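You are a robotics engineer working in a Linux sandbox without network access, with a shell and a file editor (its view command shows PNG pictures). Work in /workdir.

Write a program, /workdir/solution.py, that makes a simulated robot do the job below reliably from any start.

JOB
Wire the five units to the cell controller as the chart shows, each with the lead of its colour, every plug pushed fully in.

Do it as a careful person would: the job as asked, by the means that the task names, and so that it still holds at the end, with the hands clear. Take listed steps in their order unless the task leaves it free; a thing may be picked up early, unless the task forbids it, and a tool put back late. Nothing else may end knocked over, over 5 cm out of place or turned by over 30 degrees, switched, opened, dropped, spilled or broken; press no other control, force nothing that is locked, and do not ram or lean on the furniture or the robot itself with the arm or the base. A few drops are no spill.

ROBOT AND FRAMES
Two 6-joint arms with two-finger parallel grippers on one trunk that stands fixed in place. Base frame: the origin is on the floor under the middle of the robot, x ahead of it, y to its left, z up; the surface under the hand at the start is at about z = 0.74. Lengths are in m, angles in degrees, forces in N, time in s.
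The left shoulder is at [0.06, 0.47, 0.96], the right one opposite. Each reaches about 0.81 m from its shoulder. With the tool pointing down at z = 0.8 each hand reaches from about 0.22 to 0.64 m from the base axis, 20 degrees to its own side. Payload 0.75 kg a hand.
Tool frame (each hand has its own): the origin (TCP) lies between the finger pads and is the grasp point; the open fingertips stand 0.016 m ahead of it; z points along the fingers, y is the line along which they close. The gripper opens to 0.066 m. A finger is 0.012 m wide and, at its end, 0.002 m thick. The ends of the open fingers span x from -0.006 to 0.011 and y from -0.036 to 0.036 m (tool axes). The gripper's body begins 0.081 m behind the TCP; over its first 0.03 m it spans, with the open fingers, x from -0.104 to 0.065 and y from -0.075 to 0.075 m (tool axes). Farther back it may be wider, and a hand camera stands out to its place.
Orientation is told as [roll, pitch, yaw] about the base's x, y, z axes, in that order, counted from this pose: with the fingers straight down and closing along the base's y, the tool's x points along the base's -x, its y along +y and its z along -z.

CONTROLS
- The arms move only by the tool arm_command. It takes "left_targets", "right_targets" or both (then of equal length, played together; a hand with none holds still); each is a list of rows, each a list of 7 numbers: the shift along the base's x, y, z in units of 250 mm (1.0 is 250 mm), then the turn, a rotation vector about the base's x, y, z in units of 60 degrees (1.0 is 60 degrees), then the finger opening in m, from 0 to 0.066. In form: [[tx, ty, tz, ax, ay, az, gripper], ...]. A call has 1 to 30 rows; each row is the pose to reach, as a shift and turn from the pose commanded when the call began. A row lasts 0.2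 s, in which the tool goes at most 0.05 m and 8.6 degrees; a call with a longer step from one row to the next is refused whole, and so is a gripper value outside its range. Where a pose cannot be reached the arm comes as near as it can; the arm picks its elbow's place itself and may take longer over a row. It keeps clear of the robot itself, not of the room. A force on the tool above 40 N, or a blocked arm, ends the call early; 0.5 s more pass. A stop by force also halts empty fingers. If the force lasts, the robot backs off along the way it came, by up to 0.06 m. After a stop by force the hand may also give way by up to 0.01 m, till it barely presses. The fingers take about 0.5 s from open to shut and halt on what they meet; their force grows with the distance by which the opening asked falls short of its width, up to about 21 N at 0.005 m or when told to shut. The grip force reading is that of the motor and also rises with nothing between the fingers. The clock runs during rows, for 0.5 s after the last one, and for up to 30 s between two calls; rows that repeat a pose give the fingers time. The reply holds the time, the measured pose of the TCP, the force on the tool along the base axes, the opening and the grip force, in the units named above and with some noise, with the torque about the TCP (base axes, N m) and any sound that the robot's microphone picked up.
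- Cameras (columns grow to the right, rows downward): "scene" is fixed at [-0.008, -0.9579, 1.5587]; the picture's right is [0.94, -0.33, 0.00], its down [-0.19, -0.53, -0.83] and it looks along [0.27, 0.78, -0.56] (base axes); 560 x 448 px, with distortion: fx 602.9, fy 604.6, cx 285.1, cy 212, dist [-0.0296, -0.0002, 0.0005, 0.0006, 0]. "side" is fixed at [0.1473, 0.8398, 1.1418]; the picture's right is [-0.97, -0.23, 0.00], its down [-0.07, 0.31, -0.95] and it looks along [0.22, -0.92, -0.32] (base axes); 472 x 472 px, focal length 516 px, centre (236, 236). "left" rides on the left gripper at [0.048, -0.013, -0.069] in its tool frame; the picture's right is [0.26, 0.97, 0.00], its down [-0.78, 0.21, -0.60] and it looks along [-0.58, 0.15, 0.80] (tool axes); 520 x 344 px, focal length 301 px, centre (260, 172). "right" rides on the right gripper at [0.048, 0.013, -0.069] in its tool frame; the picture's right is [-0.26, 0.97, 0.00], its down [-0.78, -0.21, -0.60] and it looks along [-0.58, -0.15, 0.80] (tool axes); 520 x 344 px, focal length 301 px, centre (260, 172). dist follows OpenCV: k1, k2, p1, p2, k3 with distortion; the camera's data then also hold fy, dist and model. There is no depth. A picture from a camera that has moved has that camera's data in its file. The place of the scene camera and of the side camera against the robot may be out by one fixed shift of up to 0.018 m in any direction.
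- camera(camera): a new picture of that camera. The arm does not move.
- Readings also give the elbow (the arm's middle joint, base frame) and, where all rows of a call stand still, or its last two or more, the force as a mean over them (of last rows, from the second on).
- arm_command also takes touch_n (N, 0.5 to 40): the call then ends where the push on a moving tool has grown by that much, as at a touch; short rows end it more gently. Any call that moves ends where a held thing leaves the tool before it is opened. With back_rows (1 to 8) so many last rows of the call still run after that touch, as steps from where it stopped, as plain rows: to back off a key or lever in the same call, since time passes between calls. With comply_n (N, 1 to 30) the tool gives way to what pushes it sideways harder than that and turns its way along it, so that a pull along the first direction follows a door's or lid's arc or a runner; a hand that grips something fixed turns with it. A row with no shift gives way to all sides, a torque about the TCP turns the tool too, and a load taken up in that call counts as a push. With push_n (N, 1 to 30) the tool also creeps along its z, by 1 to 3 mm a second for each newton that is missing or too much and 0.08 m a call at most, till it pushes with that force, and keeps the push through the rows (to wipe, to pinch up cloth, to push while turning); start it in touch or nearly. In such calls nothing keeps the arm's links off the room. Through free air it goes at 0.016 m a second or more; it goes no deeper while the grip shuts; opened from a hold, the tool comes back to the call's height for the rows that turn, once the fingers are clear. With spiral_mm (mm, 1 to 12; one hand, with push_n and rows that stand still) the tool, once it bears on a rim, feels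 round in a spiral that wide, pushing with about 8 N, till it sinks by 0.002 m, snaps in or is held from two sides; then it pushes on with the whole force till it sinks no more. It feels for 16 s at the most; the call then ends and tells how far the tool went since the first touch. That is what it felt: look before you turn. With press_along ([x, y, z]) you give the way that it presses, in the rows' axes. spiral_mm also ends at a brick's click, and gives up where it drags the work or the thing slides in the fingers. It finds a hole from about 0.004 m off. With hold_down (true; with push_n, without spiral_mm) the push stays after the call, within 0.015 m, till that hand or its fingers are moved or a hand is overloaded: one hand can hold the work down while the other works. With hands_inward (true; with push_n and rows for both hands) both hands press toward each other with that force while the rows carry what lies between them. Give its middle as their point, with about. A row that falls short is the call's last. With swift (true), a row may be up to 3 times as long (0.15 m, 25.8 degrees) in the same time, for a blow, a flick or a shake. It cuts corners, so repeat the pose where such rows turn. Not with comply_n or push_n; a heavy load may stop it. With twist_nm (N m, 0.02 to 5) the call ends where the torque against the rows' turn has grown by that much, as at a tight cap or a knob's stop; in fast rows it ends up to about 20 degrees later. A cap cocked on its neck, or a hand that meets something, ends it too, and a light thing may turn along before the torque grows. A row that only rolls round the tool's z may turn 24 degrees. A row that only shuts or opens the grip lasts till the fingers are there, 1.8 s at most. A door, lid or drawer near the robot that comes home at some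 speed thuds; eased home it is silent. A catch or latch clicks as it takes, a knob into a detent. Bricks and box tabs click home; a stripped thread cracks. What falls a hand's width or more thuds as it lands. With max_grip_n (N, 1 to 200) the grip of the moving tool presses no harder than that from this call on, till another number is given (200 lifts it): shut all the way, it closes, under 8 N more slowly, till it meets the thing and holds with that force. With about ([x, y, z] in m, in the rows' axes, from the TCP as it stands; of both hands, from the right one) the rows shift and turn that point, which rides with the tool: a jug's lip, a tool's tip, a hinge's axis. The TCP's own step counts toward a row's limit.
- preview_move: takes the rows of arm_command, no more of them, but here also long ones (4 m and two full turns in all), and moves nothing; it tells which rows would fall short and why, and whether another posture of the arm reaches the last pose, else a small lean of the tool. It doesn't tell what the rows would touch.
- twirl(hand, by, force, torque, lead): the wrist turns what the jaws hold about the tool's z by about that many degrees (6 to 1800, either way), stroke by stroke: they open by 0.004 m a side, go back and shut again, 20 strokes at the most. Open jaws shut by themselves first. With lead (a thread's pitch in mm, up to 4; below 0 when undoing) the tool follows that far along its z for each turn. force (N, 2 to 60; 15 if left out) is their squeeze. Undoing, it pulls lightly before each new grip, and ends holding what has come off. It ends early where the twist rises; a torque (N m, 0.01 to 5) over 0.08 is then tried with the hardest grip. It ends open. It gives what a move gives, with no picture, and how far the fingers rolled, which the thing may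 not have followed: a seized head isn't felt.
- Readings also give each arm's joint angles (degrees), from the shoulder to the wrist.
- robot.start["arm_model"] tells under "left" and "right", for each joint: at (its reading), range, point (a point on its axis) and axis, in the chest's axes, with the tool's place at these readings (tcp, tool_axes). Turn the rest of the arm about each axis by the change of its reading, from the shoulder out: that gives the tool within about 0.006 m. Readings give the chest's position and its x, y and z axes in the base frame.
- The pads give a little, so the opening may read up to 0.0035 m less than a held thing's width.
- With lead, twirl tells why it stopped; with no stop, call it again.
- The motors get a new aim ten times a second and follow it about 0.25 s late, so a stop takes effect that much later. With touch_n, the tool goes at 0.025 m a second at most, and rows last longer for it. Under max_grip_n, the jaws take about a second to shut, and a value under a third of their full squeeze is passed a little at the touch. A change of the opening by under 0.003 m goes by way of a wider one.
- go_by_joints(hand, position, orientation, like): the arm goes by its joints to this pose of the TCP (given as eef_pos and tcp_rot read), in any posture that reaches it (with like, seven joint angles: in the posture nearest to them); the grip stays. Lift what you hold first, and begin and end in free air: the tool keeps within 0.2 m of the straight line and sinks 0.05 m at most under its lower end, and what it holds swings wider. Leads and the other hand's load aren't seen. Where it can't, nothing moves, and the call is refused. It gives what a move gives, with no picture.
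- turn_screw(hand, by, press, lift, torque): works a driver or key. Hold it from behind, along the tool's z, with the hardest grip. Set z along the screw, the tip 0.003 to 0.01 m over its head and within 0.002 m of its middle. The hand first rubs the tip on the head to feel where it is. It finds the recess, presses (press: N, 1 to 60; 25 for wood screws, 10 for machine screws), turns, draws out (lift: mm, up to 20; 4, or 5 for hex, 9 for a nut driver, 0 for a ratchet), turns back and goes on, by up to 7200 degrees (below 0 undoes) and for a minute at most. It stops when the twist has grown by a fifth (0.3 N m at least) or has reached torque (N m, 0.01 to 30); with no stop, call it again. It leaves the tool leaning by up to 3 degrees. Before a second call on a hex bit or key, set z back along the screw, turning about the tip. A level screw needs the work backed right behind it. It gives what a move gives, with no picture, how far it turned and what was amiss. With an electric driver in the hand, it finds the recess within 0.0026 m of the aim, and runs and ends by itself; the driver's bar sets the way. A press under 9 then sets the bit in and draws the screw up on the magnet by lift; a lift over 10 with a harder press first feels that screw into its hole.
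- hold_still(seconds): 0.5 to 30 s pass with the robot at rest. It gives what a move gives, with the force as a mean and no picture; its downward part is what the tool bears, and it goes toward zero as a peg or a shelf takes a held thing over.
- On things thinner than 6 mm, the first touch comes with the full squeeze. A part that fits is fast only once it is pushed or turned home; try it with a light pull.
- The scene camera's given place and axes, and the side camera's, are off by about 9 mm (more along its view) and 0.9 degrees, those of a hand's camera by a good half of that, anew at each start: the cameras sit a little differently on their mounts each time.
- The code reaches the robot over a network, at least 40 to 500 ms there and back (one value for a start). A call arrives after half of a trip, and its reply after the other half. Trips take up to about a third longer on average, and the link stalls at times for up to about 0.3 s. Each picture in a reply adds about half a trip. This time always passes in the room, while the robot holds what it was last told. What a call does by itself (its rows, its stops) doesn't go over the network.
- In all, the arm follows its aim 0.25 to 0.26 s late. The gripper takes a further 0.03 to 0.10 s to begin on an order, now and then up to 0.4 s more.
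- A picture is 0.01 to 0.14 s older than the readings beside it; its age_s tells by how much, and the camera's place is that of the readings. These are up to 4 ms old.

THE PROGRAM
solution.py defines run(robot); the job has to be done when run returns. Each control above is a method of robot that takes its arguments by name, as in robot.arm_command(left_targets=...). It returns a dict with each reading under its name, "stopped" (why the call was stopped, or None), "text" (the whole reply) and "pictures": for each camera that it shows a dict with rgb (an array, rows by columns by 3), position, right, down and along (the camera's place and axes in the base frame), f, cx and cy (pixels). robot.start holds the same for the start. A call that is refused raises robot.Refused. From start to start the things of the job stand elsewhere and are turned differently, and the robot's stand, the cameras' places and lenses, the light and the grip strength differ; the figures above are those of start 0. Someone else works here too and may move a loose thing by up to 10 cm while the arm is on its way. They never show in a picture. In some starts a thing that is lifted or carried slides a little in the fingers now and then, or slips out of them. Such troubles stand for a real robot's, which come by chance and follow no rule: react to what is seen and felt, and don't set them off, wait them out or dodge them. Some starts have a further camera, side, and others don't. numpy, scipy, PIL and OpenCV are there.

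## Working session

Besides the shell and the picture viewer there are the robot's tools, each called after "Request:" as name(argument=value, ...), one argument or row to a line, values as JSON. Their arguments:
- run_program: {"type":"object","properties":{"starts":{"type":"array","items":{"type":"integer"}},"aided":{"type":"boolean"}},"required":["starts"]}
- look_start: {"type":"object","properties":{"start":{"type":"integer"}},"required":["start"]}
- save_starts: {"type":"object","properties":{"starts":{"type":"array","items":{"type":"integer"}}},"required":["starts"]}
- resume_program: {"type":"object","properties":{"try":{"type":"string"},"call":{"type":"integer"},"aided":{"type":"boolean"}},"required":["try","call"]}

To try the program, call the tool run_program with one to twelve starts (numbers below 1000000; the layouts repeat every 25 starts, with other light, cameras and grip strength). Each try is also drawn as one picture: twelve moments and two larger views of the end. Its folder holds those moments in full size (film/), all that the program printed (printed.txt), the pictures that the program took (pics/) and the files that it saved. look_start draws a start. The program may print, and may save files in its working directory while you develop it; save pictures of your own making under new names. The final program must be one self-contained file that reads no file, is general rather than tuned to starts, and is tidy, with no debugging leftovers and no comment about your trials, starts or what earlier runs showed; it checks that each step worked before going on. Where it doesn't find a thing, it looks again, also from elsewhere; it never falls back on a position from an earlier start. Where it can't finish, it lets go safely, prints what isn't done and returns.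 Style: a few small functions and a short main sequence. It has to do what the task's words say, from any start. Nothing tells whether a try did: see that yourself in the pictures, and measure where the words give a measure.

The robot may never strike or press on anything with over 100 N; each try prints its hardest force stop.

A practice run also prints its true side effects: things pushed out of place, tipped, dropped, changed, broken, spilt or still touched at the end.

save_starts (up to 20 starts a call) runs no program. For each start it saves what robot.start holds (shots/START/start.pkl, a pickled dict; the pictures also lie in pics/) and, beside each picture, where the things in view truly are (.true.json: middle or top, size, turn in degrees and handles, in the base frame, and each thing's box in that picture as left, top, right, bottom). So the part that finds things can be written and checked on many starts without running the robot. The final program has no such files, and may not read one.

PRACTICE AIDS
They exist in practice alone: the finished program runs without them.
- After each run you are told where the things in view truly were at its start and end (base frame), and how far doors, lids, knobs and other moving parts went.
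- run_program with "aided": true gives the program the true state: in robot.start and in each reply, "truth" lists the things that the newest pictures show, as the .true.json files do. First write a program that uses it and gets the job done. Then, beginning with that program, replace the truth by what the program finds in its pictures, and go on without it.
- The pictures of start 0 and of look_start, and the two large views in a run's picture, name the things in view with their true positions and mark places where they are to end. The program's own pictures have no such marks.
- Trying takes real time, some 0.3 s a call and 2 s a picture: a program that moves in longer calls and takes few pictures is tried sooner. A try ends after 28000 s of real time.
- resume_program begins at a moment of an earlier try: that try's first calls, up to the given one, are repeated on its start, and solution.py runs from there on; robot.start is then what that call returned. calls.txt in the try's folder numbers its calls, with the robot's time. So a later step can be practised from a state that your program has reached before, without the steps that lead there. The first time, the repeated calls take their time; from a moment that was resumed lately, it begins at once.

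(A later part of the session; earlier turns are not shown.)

Request:
run_program(
  starts=[400,401,402,403,404,405,406,407,408,409,410,411],
)

```text
start 400: the program ran to its end; ended at 861 s after 574 calls; force stops 0; side effects: none; picture: runs/033_start400/film.png
truly, at the start (base frame, m): blue lead middle [0.335, 0.336, 0.743]; blue plug middle [0.468, 0.364, 0.747], turned -93.0 degrees; blue plug middle [0.464, 0.294, 0.747], turned -93.0 degrees; red lead middle [0.285, 0.129, 0.743]; red plug middle [0.397, 0.206, 0.747], turned -70.0 degrees; red plug middle [0.42, 0.14, 0.747], turned -70.0 degrees; black lead middle [0.319, 0.011, 0.743]; black plug middle [0.446, 0.06, 0.747], turned -83.0 degrees; black plug middle [0.454, -0.009, 0.747], turned -88.0 degrees; yellow lead middle [0.334, -0.071, 0.743]; yellow plug middle [0.47, -0.067, 0.747], turned -101.0 degrees; yellow plug middle [0.454, -0.135, 0.747], turned -103.0 degrees; green lead middle [0.319, -0.281, 0.743]; green plug middle [0.441, -0.22, 0.747], turned -79.0 degrees; green plug middle [0.455, -0.289, 0.747], turned -79.0 degrees; wiring chart middle [0.722, -0.02, 0.873], turned -94.0 degrees
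truly, at the end (base frame, m): blue lead middle [0.365, -0.025, 0.758]; blue plug middle [0.481, 0.105, 0.782], turned -90.0 degrees; blue plug middle [0.48, -0.17, 0.781], turned -90.0 degrees; red lead middle [0.355, 0.246, 0.756]; red plug middle [0.48, 0.35, 0.781], turned -90.0 degrees; red plug middle [0.48, 0.155, 0.781], turned -90.0 degrees; black lead middle [0.376, -0.157, 0.759]; black plug middle [0.481, 0.005, 0.782], turned -90.0 degrees; black plug middle [0.481, -0.32, 0.782], turned -90.0 degrees; yellow lead middle [0.356, 0.14, 0.756]; yellow plug middle [0.48, 0.245, 0.781], turned -90.0 degrees; yellow plug middle [0.48, 0.055, 0.782], turned -88.0 degrees; green lead middle [0.353, -0.166, 0.754]; green plug middle [0.48, -0.095, 0.781], turned -89.0 degrees; green plug middle [0.48, -0.245, 0.781], turned -89.0 degrees
truly, parts that move: brown mailer right inner wall turns from 90 (shut) to 0 (open) degrees: 0 at the start, 0 to 0 on the way, 0 at the end

start 401: the program ran to its end; ended at 709 s after 516 calls; force stops 0; side effects: none; picture: runs/033_start401/film.png
truly, at the start (base frame, m): blue lead middle [0.27, 0.347, 0.743]; blue plug middle [0.391, 0.408, 0.747], turned -78.0 degrees; blue plug middle [0.406, 0.339, 0.747], turned -78.0 degrees; red lead middle [0.292, 0.141, 0.744]; red plug middle [0.412, 0.207, 0.747], turned -71.0 degrees; red plug middle [0.428, 0.139, 0.747], turned -74.0 degrees; black lead middle [0.27, 0.053, 0.743]; black plug middle [0.406, 0.043, 0.747], turned -104.0 degrees; black plug middle [0.384, -0.023, 0.747], turned -110.0 degrees; yellow lead middle [0.332, 0.003, 0.743]; yellow plug middle [0.467, -0.029, 0.747], turned -116.0 degrees; yellow plug middle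 [0.432, -0.089, 0.747], turned -118.0 degrees; green lead middle [0.323, -0.169, 0.743]; green plug middle [0.458, -0.187, 0.747], turned -113.0 degrees; green plug middle [0.431, -0.252, 0.747], turned -113.0 degrees
truly, at the end (base frame, m): blue lead middle [0.365, -0.026, 0.757]; blue plug middle [0.481, 0.105, 0.781], turned -90.0 degrees; blue plug middle [0.48, -0.17, 0.781], turned -90.0 degrees; red lead middle [0.355, 0.247, 0.756]; red plug middle [0.48, 0.35, 0.781], turned -90.0 degrees; red plug middle [0.48, 0.155, 0.781], turned -91.0 degrees; black lead middle [0.376, -0.157, 0.759]; black plug middle [0.481, 0.005, 0.782], turned -90.0 degrees; black plug middle [0.48, -0.32, 0.781], turned -90.0 degrees; yellow lead middle [0.355, 0.158, 0.756]; yellow plug middle [0.48, 0.245, 0.781], turned -90.0 degrees; yellow plug middle [0.48, 0.055, 0.781], turned -90.0 degrees; green lead middle [0.353, -0.177, 0.754]; green plug middle [0.48, -0.095, 0.781], turned -90.0 degrees; green plug middle [0.48, -0.245, 0.781], turned -90.0 degrees

start 402: the program ran to its end; ended at 968 s after 630 calls; force stops 0; side effects: none; picture: runs/033_start402/film.png
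truly, at the start (base frame, m): blue lead middle [0.273, 0.205, 0.743]; blue plug middle [0.378, 0.292, 0.747], turned -64.0 degrees; blue plug middle [0.407, 0.227, 0.747], turned -66.0 degrees; red lead middle [0.298, 0.117, 0.744]; red plug middle [0.446, 0.175, 0.747], turned -79.0 degrees; red plug middle [0.406, 0.101, 0.747], turned -69.0 degrees; black lead middle [0.35, 0.016, 0.743]; black plug middle [0.484, 0.029, 0.747], turned -91.0 degrees; black plug middle [0.477, -0.038, 0.747], turned -104.0 degrees; yellow lead middle [0.321, -0.187, 0.743]; yellow plug middle [0.456, -0.167, 0.747], turned -97.0 degrees; yellow plug middle [0.448, -0.236, 0.747], turned -97.0 degrees; green lead middle [0.302, -0.386, 0.743]; green plug middle [0.422, -0.32, 0.747], turned -76.0 degrees; green plug middle [0.438, -0.388, 0.747], turned -76.0 degrees
truly, at the end (base frame, m): blue lead middle [0.416, -0.074, 0.757]; blue plug middle [0.53, 0.055, 0.781], turned -90.0 degrees; blue plug middle [0.53, -0.22, 0.781], turned -90.0 degrees; red lead middle [0.406, 0.21, 0.756]; red plug middle [0.531, 0.3, 0.782], turned -91.0 degrees; red plug middle [0.531, 0.105, 0.781], turned -90.0 degrees; black lead middle [0.426, -0.207, 0.759]; black plug middle [0.531, -0.045, 0.782], turned -91.0 degrees; black plug middle [0.531, -0.37, 0.782], turned -89.0 degrees; yellow lead middle [0.405, 0.095, 0.756]; yellow plug middle [0.53, 0.195, 0.781], turned -90.0 degrees; yellow plug middle [0.531, 0.005, 0.782], turned -90.0 degrees; green lead middle [0.403, -0.214, 0.754]; green plug middle [0.53, -0.145, 0.781], turned -89.0 degrees; green plug middle [0.53, -0.295, 0.781], turned -89.0 degrees
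truly, parts that move: brown mailer right inner wall turns from 90 (shut) to 0 (open) degrees: 0 at the start, 0 to 0 on the way, 0 at the end

start 403: the program ran to its end; ended at 811 s after 570 calls; force stops 0; side effects: none; picture: runs/033_start403/film.png
truly, at the start (base frame, m): blue lead middle [0.31, 0.21, 0.744]; blue plug middle [0.429, 0.275, 0.747], turned -76.0 degrees; blue plug middle [0.446, 0.208, 0.747], turned -78.0 degrees; red lead middle [0.336, 0.151, 0.743]; red plug middle [0.468, 0.116, 0.747], turned -120.0 degrees; red plug middle [0.432, 0.055, 0.747], turned -119.0 degrees; black lead middle [0.385, -0.117, 0.744]; black plug middle [0.499, -0.047, 0.747], turned -71.0 degrees; black plug middle [0.521, -0.113, 0.747], turned -71.0 degrees; yellow lead middle [0.275, -0.107, 0.742]; yellow plug middle [0.406, -0.07, 0.747], turned -89.0 degrees; yellow plug middle [0.407, -0.14, 0.747], turned -89.0 degrees; green lead middle [0.338, -0.448, 0.743]; green plug middle [0.422, -0.34, 0.747], turned -53.0 degrees; green plug middle [0.464, -0.397, 0.747], turned -53.0 degrees
truly, at the end (base frame, m): blue lead middle [0.415, -0.125, 0.757]; blue plug middle [0.53, 0.005, 0.781], turned -91.0 degrees; blue plug middle [0.531, -0.27, 0.781], turned -90.0 degrees; red lead middle [0.405, 0.147, 0.757]; red plug middle [0.531, 0.25, 0.782], turned -90.0 degrees; red plug middle [0.53, 0.055, 0.781], turned -91.0 degrees; black lead middle [0.427, -0.254, 0.758]; black plug middle [0.531, -0.095, 0.782], turned -90.0 degrees; black plug middle [0.531, -0.42, 0.781], turned -90.0 degrees; yellow lead middle [0.405, 0.056, 0.757]; yellow plug middle [0.531, 0.145, 0.782], turned -90.0 degrees; yellow plug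 middle [0.53, -0.045, 0.781], turned -89.0 degrees; green lead middle [0.403, -0.265, 0.753]; green plug middle [0.53, -0.195, 0.781], turned -89.0 degrees; green plug middle [0.53, -0.345, 0.781], turned -89.0 degrees

start 404: the program ran to its end; ended at 1191 s after 676 calls; force stops 1, the hardest at 40 N; side effects: none; picture: runs/033_start404/film.png
truly, at the start (base frame, m): blue lead middle [0.345, 0.177, 0.743]; blue plug middle [0.443, 0.272, 0.747], turned -63.0 degrees; blue plug middle [0.477, 0.211, 0.748], turned -62.0 degrees; red lead middle [0.354, 0.148, 0.743]; red plug middle [0.49, 0.152, 0.747], turned -102.0 degrees; red plug middle [0.474, 0.083, 0.747], turned -102.0 degrees; black lead middle [0.32, -0.049, 0.743]; black plug middle [0.455, -0.03, 0.747], turned -97.0 degrees; black plug middle [0.447, -0.1, 0.747], turned -97.0 degrees; yellow lead middle [0.332, -0.197, 0.743]; yellow plug middle [0.455, -0.14, 0.747], turned -80.0 degrees; yellow plug middle [0.467, -0.209, 0.748], turned -79.0 degrees; green lead middle [0.369, -0.264, 0.743]; green plug middle [0.505, -0.284, 0.747], turned -114.0 degrees; green plug middle [0.476, -0.348, 0.747], turned -113.0 degrees
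truly, at the end (base frame, m): blue lead middle [0.415, -0.077, 0.757]; blue plug middle [0.531, 0.055, 0.781], turned -90.0 degrees; blue plug middle [0.531, -0.22, 0.781], turned -90.0 degrees; red lead middle [0.405, 0.203, 0.756]; red plug middle [0.531, 0.3, 0.782], turned -90.0 degrees; red plug middle [0.53, 0.105, 0.781], turned -91.0 degrees; black lead middle [0.426, -0.207, 0.76]; black plug middle [0.531, -0.045, 0.782], turned -89.0 degrees; black plug middle [0.531, -0.37, 0.782], turned -90.0 degrees; yellow lead middle [0.406, 0.089, 0.757]; yellow plug middle [0.531, 0.195, 0.781], turned -89.0 degrees; yellow plug middle [0.53, 0.006, 0.782], turned 92.0 degrees; green lead middle [0.403, -0.215, 0.754]; green plug middle [0.53, -0.145, 0.781], turned -89.0 degrees; green plug middle [0.53, -0.295, 0.781], turned -90.0 degrees
truly, parts that move: brown mailer right inner wall turns from 90 (shut) to 0 (open) degrees: 0 at the start, 0 to 0 on the way, 0 at the end
Trying again: the blue plug could not be gripped

start 405: the program ran to its end; ended at 761 s after 527 calls; force stops 0; side effects: none; picture: runs/033_start405/film.png
truly, at the start (base frame, m): blue lead middle [0.316, 0.312, 0.743]; blue plug middle [0.447, 0.276, 0.747], turned -120.0 degrees; blue plug middle [0.412, 0.215, 0.747], turned -120.0 degrees; red lead middle [0.334, 0.035, 0.744]; red plug middle [0.467, 0.07, 0.747], turned -92.0 degrees; red plug middle [0.465, 0.0, 0.747], turned -93.0 degrees; black lead middle [0.344, -0.043, 0.743]; black plug middle [0.474, -0.081, 0.747], turned -120.0 degrees; black plug middle [0.438, -0.141, 0.747], turned -121.0 degrees; yellow lead middle [0.369, -0.185, 0.743]; yellow plug middle [0.508, -0.169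, 0.747], turned -94.0 degrees; yellow plug middle [0.491, -0.239, 0.747], turned -94.0 degrees; green lead middle [0.388, -0.306, 0.743]; green plug middle [0.522, -0.326, 0.747], turned -111.0 degrees; green plug middle [0.495, -0.39, 0.747], turned -114.0 degrees; wiring chart middle [0.727, -0.09, 0.873], turned -90.0 degrees
truly, at the end (base frame, m): blue lead middle [0.415, -0.131, 0.758]; blue plug middle [0.531, 0.005, 0.782], turned -90.0 degrees; blue plug middle [0.531, -0.27, 0.782], turned -89.0 degrees; red lead middle [0.405, 0.158, 0.757]; red plug middle [0.531, 0.25, 0.782], turned -90.0 degrees; red plug middle [0.531, 0.055, 0.782], turned -91.0 degrees; black lead middle [0.425, -0.257, 0.759]; black plug middle [0.531, -0.095, 0.782], turned -89.0 degrees; black plug middle [0.53, -0.42, 0.781], turned -90.0 degrees; yellow lead middle [0.405, 0.055, 0.755]; yellow plug middle [0.53, 0.145, 0.781], turned -91.0 degrees; yellow plug middle [0.53, -0.045, 0.781], turned -89.0 degrees; green lead middle [0.403, -0.264, 0.754]; green plug middle [0.531, -0.195, 0.781], turned -90.0 degrees; green plug middle [0.53, -0.345, 0.781], turned -89.0 degrees
Trying again: the blue plug could not be gripped
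Trying again: the blue plug could not be gripped

start 406: the program ran to its end; ended at 1043 s after 591 calls; force stops 0; side effects: none; picture: runs/033_start406/film.png
truly, at the start (base frame, m): blue lead middle [0.3, 0.402, 0.743]; blue plug middle [0.436, 0.402, 0.747], turned -105.0 degrees; blue plug middle [0.418, 0.335, 0.747], turned -105.0 degrees; red lead middle [0.365, 0.149, 0.743]; red plug middle [0.461, 0.245, 0.747], turned -59.0 degrees; red plug middle [0.496, 0.187, 0.747], turned -64.0 degrees; black lead middle [0.373, 0.081, 0.744]; black plug middle [0.508, 0.102, 0.747], turned -98.0 degrees; black plug middle [0.5, 0.032, 0.747], turned -96.0 degrees; yellow lead middle [0.3, 0.029, 0.744]; yellow plug middle [0.427, 0.073, 0.747], turned -85.0 degrees; yellow plug middle [0.436, 0.004, 0.747], turned -87.0 degrees; green lead middle [0.383, -0.087, 0.743]; green plug middle [0.519, -0.078, 0.747], turned -101.0 degrees; green plug middle [0.505, -0.147, 0.747], turned -101.0 degrees
truly, at the end (base frame, m): blue lead middle [0.416, 0.027, 0.758]; blue plug middle [0.531, 0.155, 0.782], turned -90.0 degrees; blue plug middle [0.531, -0.12, 0.781], turned -90.0 degrees; red lead middle [0.405, 0.296, 0.756]; red plug middle [0.53, 0.4, 0.781], turned -90.0 degrees; red plug middle [0.531, 0.205, 0.781], turned -90.0 degrees; black lead middle [0.426, -0.107, 0.759]; black plug middle [0.531, 0.055, 0.782], turned -90.0 degrees; black plug middle [0.531, -0.27, 0.782], turned -90.0 degrees; yellow lead middle [0.405, 0.206, 0.756]; yellow plug middle [0.531, 0.295, 0.781], turned -90.0 degrees; yellow plug middle [0.531, 0.105, 0.781], turned -90.0 degrees; green lead middle [0.404, -0.111, 0.754]; green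 plug middle [0.531, -0.045, 0.782], turned -90.0 degrees; green plug middle [0.53, -0.195, 0.781], turned -89.0 degrees

start 407: the program ran to its end; ended at 814 s after 543 calls; force stops 1, the hardest at 40 N; side effects: none; picture: runs/033_start407/film.png
truly, at the start (base frame, m): blue lead middle [0.293, 0.273, 0.743]; blue plug middle [0.426, 0.302, 0.747], turned -93.0 degrees; blue plug middle [0.423, 0.232, 0.747], turned -93.0 degrees; red lead middle [0.281, 0.123, 0.743]; red plug middle [0.412, 0.162, 0.747], turned -88.0 degrees; red plug middle [0.412, 0.092, 0.748], turned -89.0 degrees; black lead middle [0.351, 0.026, 0.743]; black plug middle [0.485, 0.007, 0.747], turned -114.0 degrees; black plug middle [0.458, -0.057, 0.747], turned -116.0 degrees; yellow lead middle [0.326, -0.218, 0.743]; yellow plug middle [0.456, -0.179, 0.747], turned -88.0 degrees; yellow plug middle [0.458, -0.249, 0.747], turned -88.0 degrees; green lead middle [0.274, -0.382, 0.743]; green plug middle [0.382, -0.299, 0.747], turned -67.0 degrees; green plug middle [0.409, -0.364, 0.747], turned -67.0 degrees
truly, at the end (base frame, m): blue lead middle [0.414, -0.079, 0.757]; blue plug middle [0.53, 0.055, 0.781], turned -91.0 degrees; blue plug middle [0.53, -0.22, 0.781], turned -89.0 degrees; red lead middle [0.405, 0.195, 0.756]; red plug middle [0.531, 0.3, 0.781], turned -90.0 degrees; red plug middle [0.531, 0.105, 0.781], turned -90.0 degrees; black lead middle [0.425, -0.207, 0.759]; black plug middle [0.531, -0.045, 0.782], turned -91.0 degrees; black plug middle [0.53, -0.37, 0.781], turned -90.0 degrees; yellow lead middle [0.405, 0.092, 0.756]; yellow plug middle [0.53, 0.195, 0.781], turned -90.0 degrees; yellow plug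 middle [0.53, 0.005, 0.781], turned -89.0 degrees; green lead middle [0.403, -0.233, 0.754]; green plug middle [0.53, -0.145, 0.781], turned -89.0 degrees; green plug middle [0.53, -0.295, 0.781], turned -89.0 degrees
truly, parts that move: brown mailer right inner wall turns from 90 (shut) to 0 (open) degrees: 0 at the start, 0 to 0 on the way, 0 at the end

start 408: the program ran to its end; ended at 1249 s after 707 calls; force stops 0; side effects: none; picture: runs/033_start408/film.png
truly, at the start (base frame, m): blue lead middle [0.312, 0.369, 0.743]; blue plug middle [0.447, 0.351, 0.747], turned -113.0 degrees; blue plug middle [0.42, 0.286, 0.747], turned -113.0 degrees; red lead middle [0.298, 0.202, 0.743]; red plug middle [0.431, 0.232, 0.747], turned -92.0 degrees; red plug middle [0.429, 0.162, 0.747], turned -92.0 degrees; black lead middle [0.374, 0.095, 0.743]; black plug middle [0.517, 0.108, 0.747], turned -120.0 degrees; black plug middle [0.482, 0.047, 0.747], turned -120.0 degrees; yellow lead middle [0.377, -0.085, 0.743]; yellow plug middle [0.489, -0.009, 0.747], turned -70.0 degrees; yellow plug middle [0.513, -0.074, 0.747], turned -71.0 degrees; green lead middle [0.361, -0.205, 0.743]; green plug middle [0.496, -0.184, 0.747], turned -96.0 degrees; green plug middle [0.488, -0.254, 0.747], turned -96.0 degrees
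truly, at the end (base frame, m): blue lead middle [0.415, -0.025, 0.758]; blue plug middle [0.53, 0.105, 0.782], turned -90.0 degrees; blue plug middle [0.53, -0.17, 0.781], turned -90.0 degrees; red lead middle [0.405, 0.246, 0.756]; red plug middle [0.53, 0.35, 0.781], turned -90.0 degrees; red plug middle [0.53, 0.156, 0.781], turned -91.0 degrees; black lead middle [0.428, -0.165, 0.758]; black plug middle [0.53, 0.005, 0.782], turned -90.0 degrees; black plug middle [0.531, -0.32, 0.782], turned -90.0 degrees; yellow lead middle [0.405, 0.156, 0.756]; yellow plug middle [0.53, 0.246, 0.782], turned -91.0 degrees; yellow plug middle [0.53, 0.055, 0.781], turned -91.0 degrees; green lead middle [0.404, -0.177, 0.753]; green plug middle [0.53, -0.095, 0.781], turned -90.0 degrees; green plug middle [0.531, -0.245, 0.781], turned -90.0 degrees
truly, parts that move: brown mailer right inner wall turns from 90 (shut) to 0 (open) degrees: 0 at the start, 0 to 0 on the way, 0 at the end
Trying again: the yellow plug could not be gripped
Trying again: the yellow plug could not be gripped
Trying again: the yellow plug could not be gripped
Trying again: the yellow lead is out of reach

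start 409: the program ran to its end; ended at 997 s after 633 calls; force stops 52, the hardest at 59 N; side effects: none; picture: runs/033_start409/film.png
truly, at the start (base frame, m): blue lead middle [0.293, 0.323, 0.743]; blue plug middle [0.397, 0.413, 0.747], turned -65.0 degrees; blue plug middle [0.426, 0.349, 0.747], turned -66.0 degrees; red lead middle [0.288, 0.249, 0.743]; red plug middle [0.423, 0.231, 0.747], turned -111.0 degrees; red plug middle [0.397, 0.166, 0.747], turned -112.0 degrees; black lead middle [0.276, 0.002, 0.744]; black plug middle [0.381, 0.09, 0.747], turned -66.0 degrees; black plug middle [0.409, 0.025, 0.748], turned -64.0 degrees; yellow lead middle [0.278, -0.025, 0.743]; yellow plug middle [0.42, -0.021, 0.747], turned -104.0 degrees; yellow plug middle [0.39, -0.087, 0.747], turned -98.0 degrees; green lead middle [0.284, -0.167, 0.743]; green plug middle [0.42, -0.176, 0.747], turned -109.0 degrees; green plug middle [0.397, -0.242, 0.747], turned -109.0 degrees; wiring chart middle [0.717, 0.11, 0.873], turned -96.0 degrees
truly, at the end (base frame, m): blue lead middle [0.268, 0.418, 0.743]; blue plug middle [0.41, 0.491, 0.747], turned -80.0 degrees; blue plug middle [0.352, 0.455, 0.747], turned -61.0 degrees; red lead middle [0.199, 0.208, 0.742]; red plug middle [0.296, 0.188, 0.747], turned -134.0 degrees; red plug middle [0.328, 0.11, 0.747], turned -102.0 degrees; black lead middle [0.276, 0.002, 0.744]; black plug middle [0.381, 0.09, 0.747], turned -66.0 degrees; black plug middle [0.409, 0.025, 0.748], turned -64.0 degrees; yellow lead middle [0.278, -0.025, 0.743]; yellow plug middle [0.42, -0.021, 0.747], turned -104.0 degrees; yellow plug middle [0.39, -0.087, 0.747], turned -98.0 degrees; green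 lead middle [0.284, -0.167, 0.743]; green plug middle [0.42, -0.176, 0.747], turned -109.0 degrees; green plug middle [0.397, -0.242, 0.747], turned -109.0 degrees; brown mailer right inner wall middle [0.305, 0.919, 0.741], turned to 0.0 degrees (shut 90.0, open 0.0)
truly, parts that move: brown mailer right inner wall turns from 90 (shut) to 0 (open) degrees: 0 at the start, 0 to 0 on the way, 0 at the end; brown mailer right lid wing turns from 90 (shut) to 0 (open) degrees: 0 at the start, 0 to 0 on the way, 0 at the end
 its way
Trying again: the red plug is not where it was
Trying again: the red plug is not where it was
Trying again: the red lead is out of reach
Trying again: the arm was stopped on its way
Trying again: the arm was stopped on its way
Trying again: the arm was stopped on its way
Trying again: the arm was stopped on its way
Trying again: the arm was stopped on its way
Trying again: the arm was stopped on its way
Trying again: the arm was stopped on its way
Trying again: the red lead is out of reach
Trying again: the arm was stopped on its way
Trying again: the arm was stopped on its way
Trying again: the red plug is not where it was
Trying again: the yellow plug is not where it was
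Trying again: the arm was stopped on its way
Trying again: the red plug could not be gripped
Trying again: the arm was stopped on its way
Trying again: the arm was stopped on its way
Trying again: the arm was stopped on its way
Trying again: the arm was stopped on its way
Trying again: the arm was stopped on its way
Trying again: the arm was stopped on its way
Trying again: the arm was stopped on its way
Trying again: the arm was stopped on its way
Trying again: the arm was stopped on its way
Trying again: the arm was stopped on its way
Trying again: the arm was stopped on its way
Trying again: the arm was stopped on its way
Trying again: the arm was stopped on its way
Trying again: the arm was stopped on its way
Trying again: the arm was stopped on its way
Trying again: the arm was stopped on its way
Trying again: the arm was stopped on its way
Trying again: the arm was stopped on its way
Trying again: the arm was stopped on its way
Trying again: the arm was stopped on its way
Trying again: the arm was stopped on its way
Trying again: the arm was stopped on its way
Trying again: the arm was stopped on its way
Trying again: the arm was stopped on its way
Trying again: the arm was stopped on its way
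Trying again: the arm was stopped on its way
Trying again: the arm was stopped on its way
Trying again: the arm was stopped on its way
Trying again: the arm was stopped on its way
Trying again: the arm was stopped on its way
Trying again: the arm was stopped on its way
Trying again: the arm was stopped on its way
Trying again: the arm was stopped on its way
Trying again: the arm was stopped on its way
Trying again: the arm was stopped on its way
Trying again: the arm was stopped on its way
Not done: no plug is fully in at SUPPLY, STOP, 24 V, IN 1, IN 2, OUT 1, OUT 3, DOOR, LAMP, HORN

start 410: the program ran to its end; ended at 828 s after 528 calls; force stops 0; side effects: none; picture: runs/033_start410/film.png
truly, at the start (base frame, m): blue lead middle [0.278, 0.19, 0.744]; blue plug middle [0.355, 0.307, 0.747], turned -51.0 degrees; blue plug middle [0.401, 0.242, 0.748], turned -42.0 degrees; red lead middle [0.357, 0.128, 0.743]; red plug middle [0.488, 0.166, 0.747], turned -89.0 degrees; red plug middle [0.489, 0.096, 0.747], turned -89.0 degrees; black lead middle [0.364, 0.0, 0.743]; black plug middle [0.5, 0.008, 0.747], turned -101.0 degrees; black plug middle [0.486, -0.061, 0.747], turned -101.0 degrees; yellow lead middle [0.378, -0.167, 0.746]; yellow plug middle [0.512, -0.182, 0.747], turned -113.0 degrees; yellow plug middle [0.485, -0.246, 0.747], turned -113.0 degrees; green lead middle [0.286, -0.257, 0.743]; green plug middle [0.42, -0.231, 0.747], turned -94.0 degrees; green plug middle [0.415, -0.301, 0.747], turned -94.0 degrees
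truly, at the end (base frame, m): blue lead middle [0.415, -0.076, 0.758]; blue plug middle [0.53, 0.055, 0.781], turned -91.0 degrees; blue plug middle [0.531, -0.22, 0.781], turned -90.0 degrees; red lead middle [0.405, 0.196, 0.757]; red plug middle [0.531, 0.3, 0.782], turned -91.0 degrees; red plug middle [0.53, 0.105, 0.781], turned -90.0 degrees; black lead middle [0.426, -0.206, 0.759]; black plug middle [0.531, -0.045, 0.782], turned -91.0 degrees; black plug middle [0.531, -0.37, 0.781], turned -90.0 degrees; yellow lead middle [0.407, 0.088, 0.759]; yellow plug middle [0.53, 0.195, 0.781], turned -90.0 degrees; yellow plug middle [0.53, 0.005, 0.781], turned -90.0 degrees; green lead middle [0.404, -0.232, 0.754]; green plug middle [0.53, -0.145, 0.781], turned -90.0 degrees; green plug middle [0.53, -0.295, 0.781], turned -90.0 degrees
truly, parts that move: brown mailer right inner wall turns from 90 (shut) to 0 (open) degrees: 0 at the start, 0 to 0 on the way, 0 at the end

start 411: the program ran to its end; ended at 824 s after 575 calls; force stops 2, the hardest at 40 N; side effects: none; picture: runs/033_start411/film.png
truly, at the start (base frame, m): blue lead middle [0.301, 0.22, 0.743]; blue plug middle [0.436, 0.199, 0.747], turned -114.0 degrees; blue plug middle [0.407, 0.135, 0.747], turned -114.0 degrees; red lead middle [0.379, 0.127, 0.743]; red plug middle [0.515, 0.136, 0.747], turned -101.0 degrees; red plug middle [0.502, 0.067, 0.747], turned -101.0 degrees; black lead middle [0.332, -0.12, 0.743]; black plug middle [0.461, -0.075, 0.747], turned -86.0 degrees; black plug middle [0.466, -0.145, 0.747], turned -86.0 degrees; yellow lead middle [0.379, -0.26, 0.743]; yellow plug middle [0.515, -0.251, 0.747], turned -101.0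 degrees; yellow plug middle [0.501, -0.319, 0.747], turned -101.0 degrees; green lead middle [0.309, -0.401, 0.743]; green plug middle [0.436, -0.351, 0.747], turned -84.0 degrees; green plug middle [0.444, -0.421, 0.747], turned -84.0 degrees
truly, at the end (base frame, m): blue lead middle [0.414, -0.182, 0.758]; blue plug middle [0.531, -0.045, 0.782], turned -89.0 degrees; blue plug middle [0.53, -0.32, 0.781], turned -90.0 degrees; red lead middle [0.405, 0.098, 0.756]; red plug middle [0.53, 0.2, 0.781], turned -90.0 degrees; red plug middle [0.53, 0.006, 0.782], turned -92.0 degrees; black lead middle [0.426, -0.307, 0.76]; black plug middle [0.531, -0.145, 0.782], turned -90.0 degrees; black plug middle [0.531, -0.47, 0.782], turned -90.0 degrees; yellow lead middle [0.405, -0.007, 0.755]; yellow plug middle [0.53, 0.095, 0.781], turned -90.0 degrees; yellow plug middle [0.53, -0.095, 0.781], turned -89.0 degrees; green lead middle [0.404, -0.332, 0.754]; green plug middle [0.53, -0.245, 0.781], turned -90.0 degrees; green plug middle [0.53, -0.395, 0.781], turned -90.0 degrees
truly, parts that move: brown mailer right inner wall turns from 90 (shut) to 0 (open) degrees: 0 at the start, 0 to 0 on the way, 0 at the end
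```

```bash
cd /workdir && ls runs/033_start409 && head -c 5000 runs/033_start409/printed.txt && head -100 runs/033_start409/calls.txt | cut -c1-200
```

```text
calls.txt
film
film.png
pics
printed.txt
solution.py
Trying again: the red plug is not where it was
Trying again: the arm was stopped on its way
Trying again: the red plug is not where it was
Trying again: the red plug is not where it was
Trying again: the red lead is out of reach
Trying again: the arm was stopped on its way
Trying again: the arm was stopped on its way
Trying again: the arm was stopped on its way
Trying again: the arm was stopped on its way
Trying again: the arm was stopped on its way
Trying again: the arm was stopped on its way
Trying again: the arm was stopped on its way
Trying again: the red lead is out of reach
Trying again: the arm was stopped on its way
Trying again: the arm was stopped on its way
Trying again: the red plug is not where it was
Trying again: the yellow plug is not where it was
Trying again: the arm was stopped on its way
Trying again: the red plug could not be gripped
Trying again: the arm was stopped on its way
Trying again: the arm was stopped on its way
Trying again: the arm was stopped on its way
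Trying again: the arm was stopped on its way
Trying again: the arm was stopped on its way
Trying again: the arm was stopped on its way
Trying again: the arm was stopped on its way
Trying again: the arm was stopped on its way
Trying again: the arm was stopped on its way
Trying again: the arm was stopped on its way
Trying again: the arm was stopped on its way
Trying again: the arm was stopped on its way
Trying again: the arm was stopped on its way
Trying again: the arm was stopped on its way
Trying again: the arm was stopped on its way
Trying again: the arm was stopped on its way
Trying again: the arm was stopped on its way
Trying again: the arm was stopped on its way
Trying again: the arm was stopped on its way
Trying again: the arm was stopped on its way
Trying again: the arm was stopped on its way
Trying again: the arm was stopped on its way
Trying again: the arm was stopped on its way
Trying again: the arm was stopped on its way
Trying again: the arm was stopped on its way
Trying again: the arm was stopped on its way
Trying again: the arm was stopped on its way
Trying again: the arm was stopped on its way
Trying again: the arm was stopped on its way
Trying again: the arm was stopped on its way
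Trying again: the arm was stopped on its way
Trying again: the arm was stopped on its way
Trying again: the arm was stopped on its way
Trying again: the arm was stopped on its way
Trying again: the arm was stopped on its way
Trying again: the arm was stopped on its way
Not done: no plug is fully in at SUPPLY, STOP, 24 V, IN 1, IN 2, OUT 1, OUT 3, DOOR, LAMP, HORN
1 2.7 s arm_command
2 5.6 s arm_command
3 5.8 s camera
4 7.9 s arm_command
5 8.1 s camera
6 9.7 s arm_command
7 9.9 s camera
8 11.5 s arm_command
9 11.7 s camera
10 13.3 s arm_command
11 13.6 s camera
12 16.6 s arm_command
13 16.8 s camera
14 18.9 s arm_command
15 19.1 s camera
16 20.7 s arm_command
17 20.9 s camera
18 22.5 s arm_command
19 22.6 s camera
20 24.3 s arm_command
21 24.4 s camera
22 27.6 s arm_command
23 27.8 s camera
24 31.6 s arm_command
25 34.5 s arm_command
26 34.7 s camera
27 38.5 s arm_command
28 41.6 s arm_command
29 41.8 s camera
30 45.5 s arm_command
31 47.2 s arm_command
32 47.4 s camera
33 50.0 s arm_command
34 50.2 s camera
35 54.0 s arm_command
36 54.2 s camera
37 58.2 s arm_command
38 58.4 s camera
39 61.9 s arm_command
40 62.1 s camera
41 65.3 s arm_command
42 65.5 s camera
43 69.6 s arm_command
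44 69.8 s camera
45 73.9 s arm_command
46 74.0 s camera
47 77.6 s arm_command
48 77.8 s camera
49 81.0 s arm_command
50 81.2 s camera
51 82.8 s arm_command
52 84.7 s arm_command
53 86.0 s arm_command
54 86.2 s camera
55 87.8 s arm_command
56 89.1 s arm_command
57 91.3 s arm_command
58 93.0 s arm_command
59 94.8 s arm_command
60 95.0 s camera
61 98.5 s arm_command
62 98.7 s camera
63 100.4 s arm_command
64 101.8 s arm_command
65 102.8 s arm_command
66 104.1 s arm_command
67 105.6 s arm_command
68 108.7 s arm_command
69 108.9 s camera
70 112.7 s arm_command
71 112.8 s camera
72 117.0 s arm_command
73 117.2 s camera
74 118.8 s arm_command
75 120.7 s arm_command
76 122.2 s arm_command
77 122.4 s camera
78 124.0 s arm_command
79 125.3 s arm_command
80 126.4 s arm_command
81 129.2 s arm_command
82 130.2 s arm_command
83 132.2 s arm_command
84 132.3 s camera
85 135.7 s arm_command
86 135.9 s camera
87 137.7 s arm_command
88 138.8 s arm_command
89 139.9 s arm_command
90 141.2 s arm_command
91 142.7 s arm_command
92 145.6 s arm_command
93 145.8 s camera
94 149.4 s arm_command
95 149.6 s camera
96 152.9 s arm_command
97 153.1 s camera
98 154.7 s arm_command
99 156.6 s arm_command
100 157.9 s arm_command
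```

View /workdir/runs/033_start409/film.png

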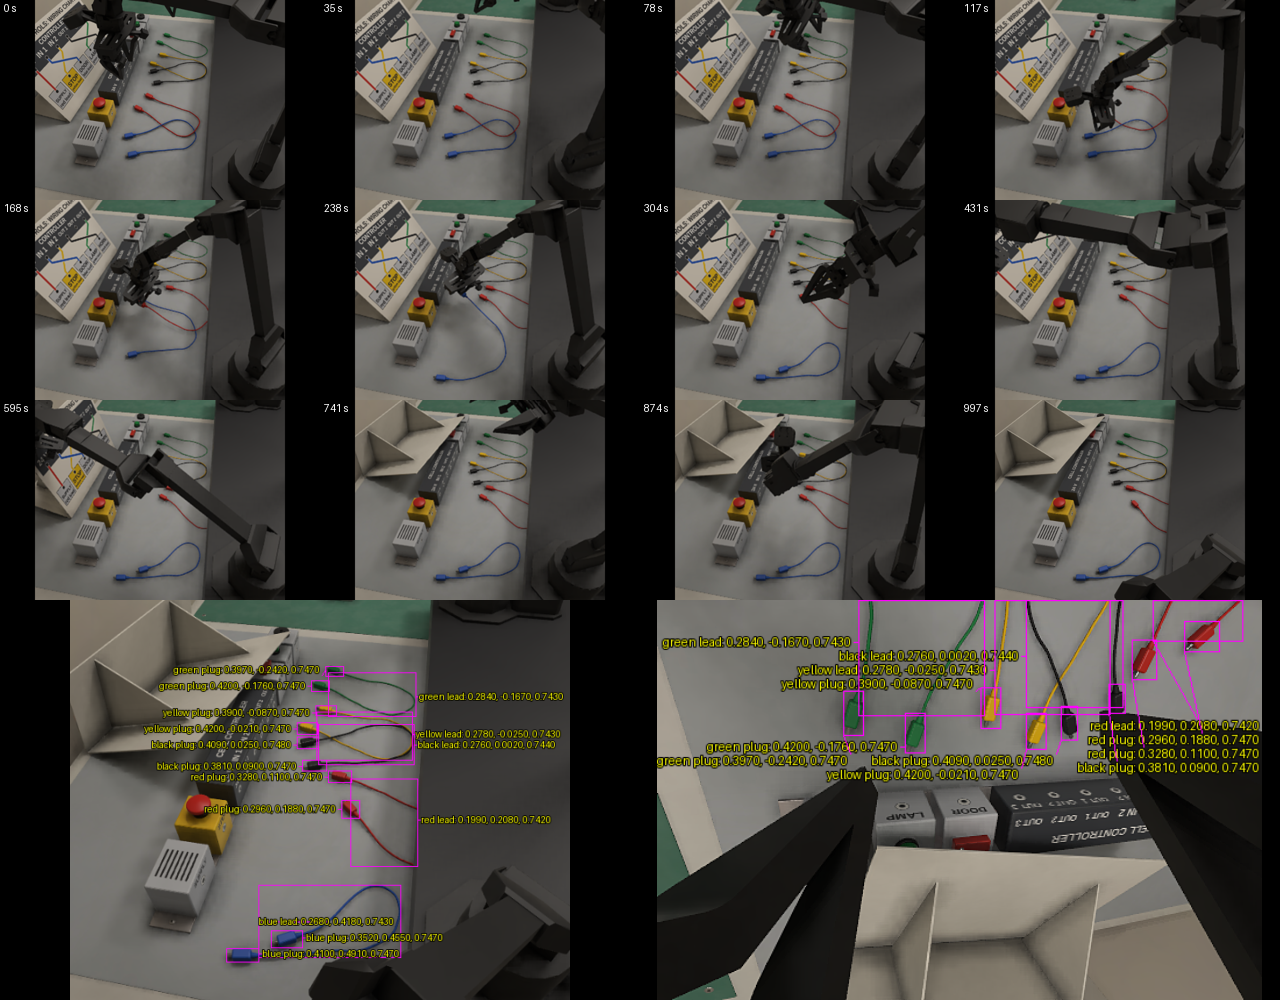

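```bash
cd /workdir && cat src/e_arm.py
```

```text
# ---------------------------------------------------------------- arms

JOINTS = [0, 1, 3, 4, 5, 6]
FINGERS_DOWN = pose(turn=(0, np.pi, 0))
# Half the width of the band in which a joint's friction holds it against its motor.
FRICTION = np.array([0.12, 1.08, 0.3, 0.15, 0.2, 0.03]) * DEG
EASY_JOINTS = np.radians([45, 30, 80, 0, 60, 45])
STIFFNESS = np.array([200, 130, 400, 50, 130, 10])
# An arm's calibration: the bench's x, y, z and yaw, six joint offsets, the hand's shift and turn.
FIRST_GUESS = np.r_[0.52, 0, 0.74, 0, np.zeros(12)]
FIRST_DOUBT = np.r_[0.012, 0.012, 0.003, 3 * DEG, np.array([1, 1, 1, 2.5, 2, 2.5]) * DEG, [0.002] * 3, [0.5 * DEG] * 3]
DRIFT_PER_METRE = np.r_[np.zeros(4), [0.2 * DEG] * 6, [0.002] * 3, [0.5 * DEG] * 3]
# The camera's pose on the hand is measured anew till this share of the fingers' outline fits.
GOOD_MOUNT = 0.85


class Arm:
    """One arm with its hand camera."""

    def __init__(self, robot, name, sounds):
        start, model = robot.start, robot.start["arm_model"][name]
        self.robot, self.name, self.sounds = robot, name, sounds
        self.side = 1 if name == "left" else -1
        chest = np.array(start["chest position"])
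        self.zero = np.radians(model["at"])[JOINTS]
        self.range = np.radians(model["range"])[JOINTS]
        self.pivots = np.array(model["point"])[JOINTS] + chest
        self.axes = np.array(model["axis"])[JOINTS]
        self.axes /= norm(self.axes, axis=1)[:, None]
        self.rest = pose(model["tcp"] + chest, Rotation.from_matrix(np.transpose(model["tool_axes"])).as_rotvec())
        self.state, self.cover = FIRST_GUESS.copy(), np.diag(FIRST_DOUBT ** 2)
        self.read(start)
        self.command, self.slack = self.chain(self.joints)[0], np.zeros(6)
        self.opening = self.width
        picture = start["pictures"][name]
        self.white = np.median(picture["rgb"][:70, 150:370].reshape(-1, 3), 0)
        self.given_mount = inv(self.command) @ camera_pose(picture)
        self.mount, self.mount_fit = fit_mount(View(picture, self.white), self.given_mount, self.width)
        self.looked_from, self.held = self.tool(), None

    def chain(self, joints):
        """The tool's pose in the base frame by the arm's model, and its Jacobian."""
        frame, axes, pivots = np.eye(4), [], []
        for axis, pivot, angle in zip(self.axes, self.pivots, joints - self.zero):
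            axes.append(frame[:3, :3] @ axis)
            pivots.append(apply(frame, pivot))
            turn = pose(turn=axis * angle)
            turn[:3, 3] = pivot - turn[:3, :3] @ pivot
            frame = frame @ turn
        frame = frame @ self.rest
        return frame, np.c_[np.cross(axes, frame[:3, 3] - pivots), axes].T

    def solve(self, goal, joints):
        """Joint angles near the given ones at which the model gives this pose; and the miss."""
        weights = np.array([1, 1, 1, 0.2, 0.2, 0.2])
        for _ in range(40):
            frame, jacobian = self.chain(joints)
            miss, jacobian = gap(goal, frame) * weights, jacobian * weights[:, None]
            step = np.linalg.solve(jacobian.T @ jacobian + 1e-4 * np.eye(6), jacobian.T @ miss)
            joints = np.clip(joints + step / max(1, abs(step).max() / 0.3), *self.range.T)
            if norm(miss) < 2e-5:
                break
        return joints, norm(miss)

    def tool(self, state=None):
        """The tool's true pose in the bench frame."""
        x = self.state if state is None else state
        return inv(flat_pose(*x[:4])) @ self.chain(self.joints + x[4:10])[0] @ pose(x[10:13], x[13:])

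    def joints_for(self, goal, near):
        x = self.state
        joints, miss = self.solve(flat_pose(*x[:4]) @ goal @ inv(pose(x[10:13], x[13:])), near + x[4:10])
        return joints - x[4:10], miss

    def strain(self, goal):
        """How awkward a pose is for the arm: stretched, or with a straight wrist. Infinite if out of reach."""
        joints, miss = self.joints_for(goal, EASY_JOINTS)
        elbow, roll, wrist = np.degrees(joints[2:5])
        if miss > 0.001 or elbow < 38 or wrist < 12:
            return np.inf
        return (max(65 - elbow, 0) / 15) ** 2 + (max(30 - wrist, 0) / 10) ** 2 + (roll / 90) ** 4

    def way_round(self, start, end):
        """For a long turn of the wrist, a pose halfway that keeps it within its range; else none."""
        joints = self.joints_for(end, EASY_JOINTS)[0]
        if abs(joints - self.joints)[-1] < 120 * DEG:
            return []
        middle = inv(flat_pose(*self.state[:4])) @ self.chain((joints + self.joints) / 2)[0]
        middle[:3, 3] = (start[:3, 3] + end[:3, 3]) / 2
        return [middle]

    def in_base(self, frame):
        """Where the origin of a pose lies in the base frame."""
        return apply(flat_pose(*self.state[:4]), frame[:3, 3])

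    def stretch(self, frame):
        """A quick estimate of the strain, by the distance from the shoulder."""
        return (max(norm((self.in_base(frame) - self.pivots[1])[:2]) - 0.56, 0) / 0.05) ** 2

    def read(self, reply):
        turn = Rotation.from_euler("xyz", reply[self.name + "_tcp_rot"], degrees=True).as_rotvec()
        reading = pose(reply[self.name + "_eef_pos"], turn) @ FINGERS_DOWN
        self.joints = self.solve(reading, np.radians(reply[self.name + "_joint angles"])[JOINTS])[0]
        self.width, self.force = reply[self.name + "_width"], np.array(reply[self.name + "_force"])

    def call(self, control, **arguments):
        """Use one of the robot's controls, and note what was heard."""
        try:
            reply = control(**arguments)
        except self.robot.Refused as refusal:
            raise Trouble(refusal) from refusal
        self.sounds += str(reply.get("heard") or "").replace(",", " ").split()
        return reply

    def send(self, commands, **options):
        """Play a list of commanded poses; False if the robot stopped early."""
        rows, last = [], self.command
        for command in commands:
            step = gap(command, last)
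            parts = int(max(norm(step[:3]) / 0.048, norm(step[3:]) / (8.2 * DEG))) + 1
            rows += [shifted(last, step * (k + 1) / parts) for k in range(parts)]
            last = command
        while rows:
            batch, rows = rows[:30], rows[30:]
            steps = [gap(row, self.command) / ([0.25] * 3 + [60 * DEG] * 3) for row in batch]
            targets = [[*map(float, step), float(self.opening)] for step in steps]
            reply = self.call(self.robot.arm_command, **{self.name + "_targets": targets}, **options)
            self.read(reply)
            self.command = batch[-1]
            if reply["stopped"]:
                self.command = self.chain(self.joints)[0]
                return False
        return True

    def move(self, *goals, pace=0.025, push=None):
        """Go through these poses on straight lines, leading each joint by its friction.

        In contact, push is the force toward the equipment that the joints are also led by.
        """
        path, last = [self.joints], self.tool()
        for goal in goals:
            step = gap(goal, last)
            parts = int(max(norm(step[:3]) / pace, norm(step[3:]) / (6 * DEG))) + 1
            for k in range(parts):
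                path.append(self.joints_for(shifted(last, step * (k + 1) / parts), path[-1])[0])
            last = goal
        ways = np.clip(np.diff(path, axis=0) * parts / (0.06 * DEG), -1, 1)
        aims = path[1:] + self.slack + ways * FRICTION
        if push:
            aims += push * self.chain(path[-1])[1][0] / STIFFNESS
        done = self.send([self.chain(aim)[0] for aim in aims] + [self.chain(aims[-1])[0]])
        if done and push is None:
            lead, went = aims[-1] - self.joints, self.joints - path[0]
            sliding = (abs(went) > 0.1 * DEG) & (abs(ways[-1]) == 1)
            slack = np.where(sliding, lead - ways[-1] * FRICTION, np.clip(self.slack, lead - FRICTION, lead + FRICTION))
            self.slack = self.slack + (slack - self.slack) * (1 if norm(went) > 8 * DEG else 0.7)
        return done

    def settle(self, goal, tolerance):
        """Go slowly to a pose in free air, and once more if the tool comes to rest off it."""
        for _ in range(2):
            if norm(gap(goal, self.tool())[:3]) > tolerance:
                self.move(goal, pace=0.006)

    def grip(self, opening, force=200):
        self.opening = opening
        self.send([self.command] * 2, max_grip_n=force)

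    def view(self):
        """A new picture, with the fingers and what they hold marked as not clear."""
        picture = self.call(self.robot.camera, camera=self.name)["pictures"][self.name]
        self.joints = self.solve(camera_pose(picture) @ inv(self.given_mount), self.joints)[0]
        view = View(picture, self.white)
        if self.mount_fit < GOOD_MOUNT and self.opening == WIDE:
            mount, fit = fit_mount(view, self.given_mount, self.width)
            if fit > self.mount_fit:
                self.mount, self.mount_fit = mount, fit
        view.camera = self.tool() @ self.mount
        hide_fingers(view, self.mount, self.width)
        if self.held is not None:
            hide_plug(view, self.tool() @ self.held)
        return view

    def show_plugs(self, view):
        """The same picture with only the fingers marked as not clear."""
        view.clear[:] = 1
        hide_fingers(view, self.mount, self.width)
        return view

    def locate(self, view, sockets):
        """Update the calibration by the boxes and these free sockets in a new picture."""
        step = gap(self.tool(), self.looked_from)
        self.cover = self.cover + np.diag(DRIFT_PER_METRE ** 2) * (0.01 + norm(step[:3]) + 0.2 * norm(step[3:]))
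        self.state, self.cover = fit_equipment(
            view, lambda x: self.tool(x) @ self.mount, self.state, self.cover, sockets)
        self.looked_from = self.tool()
```

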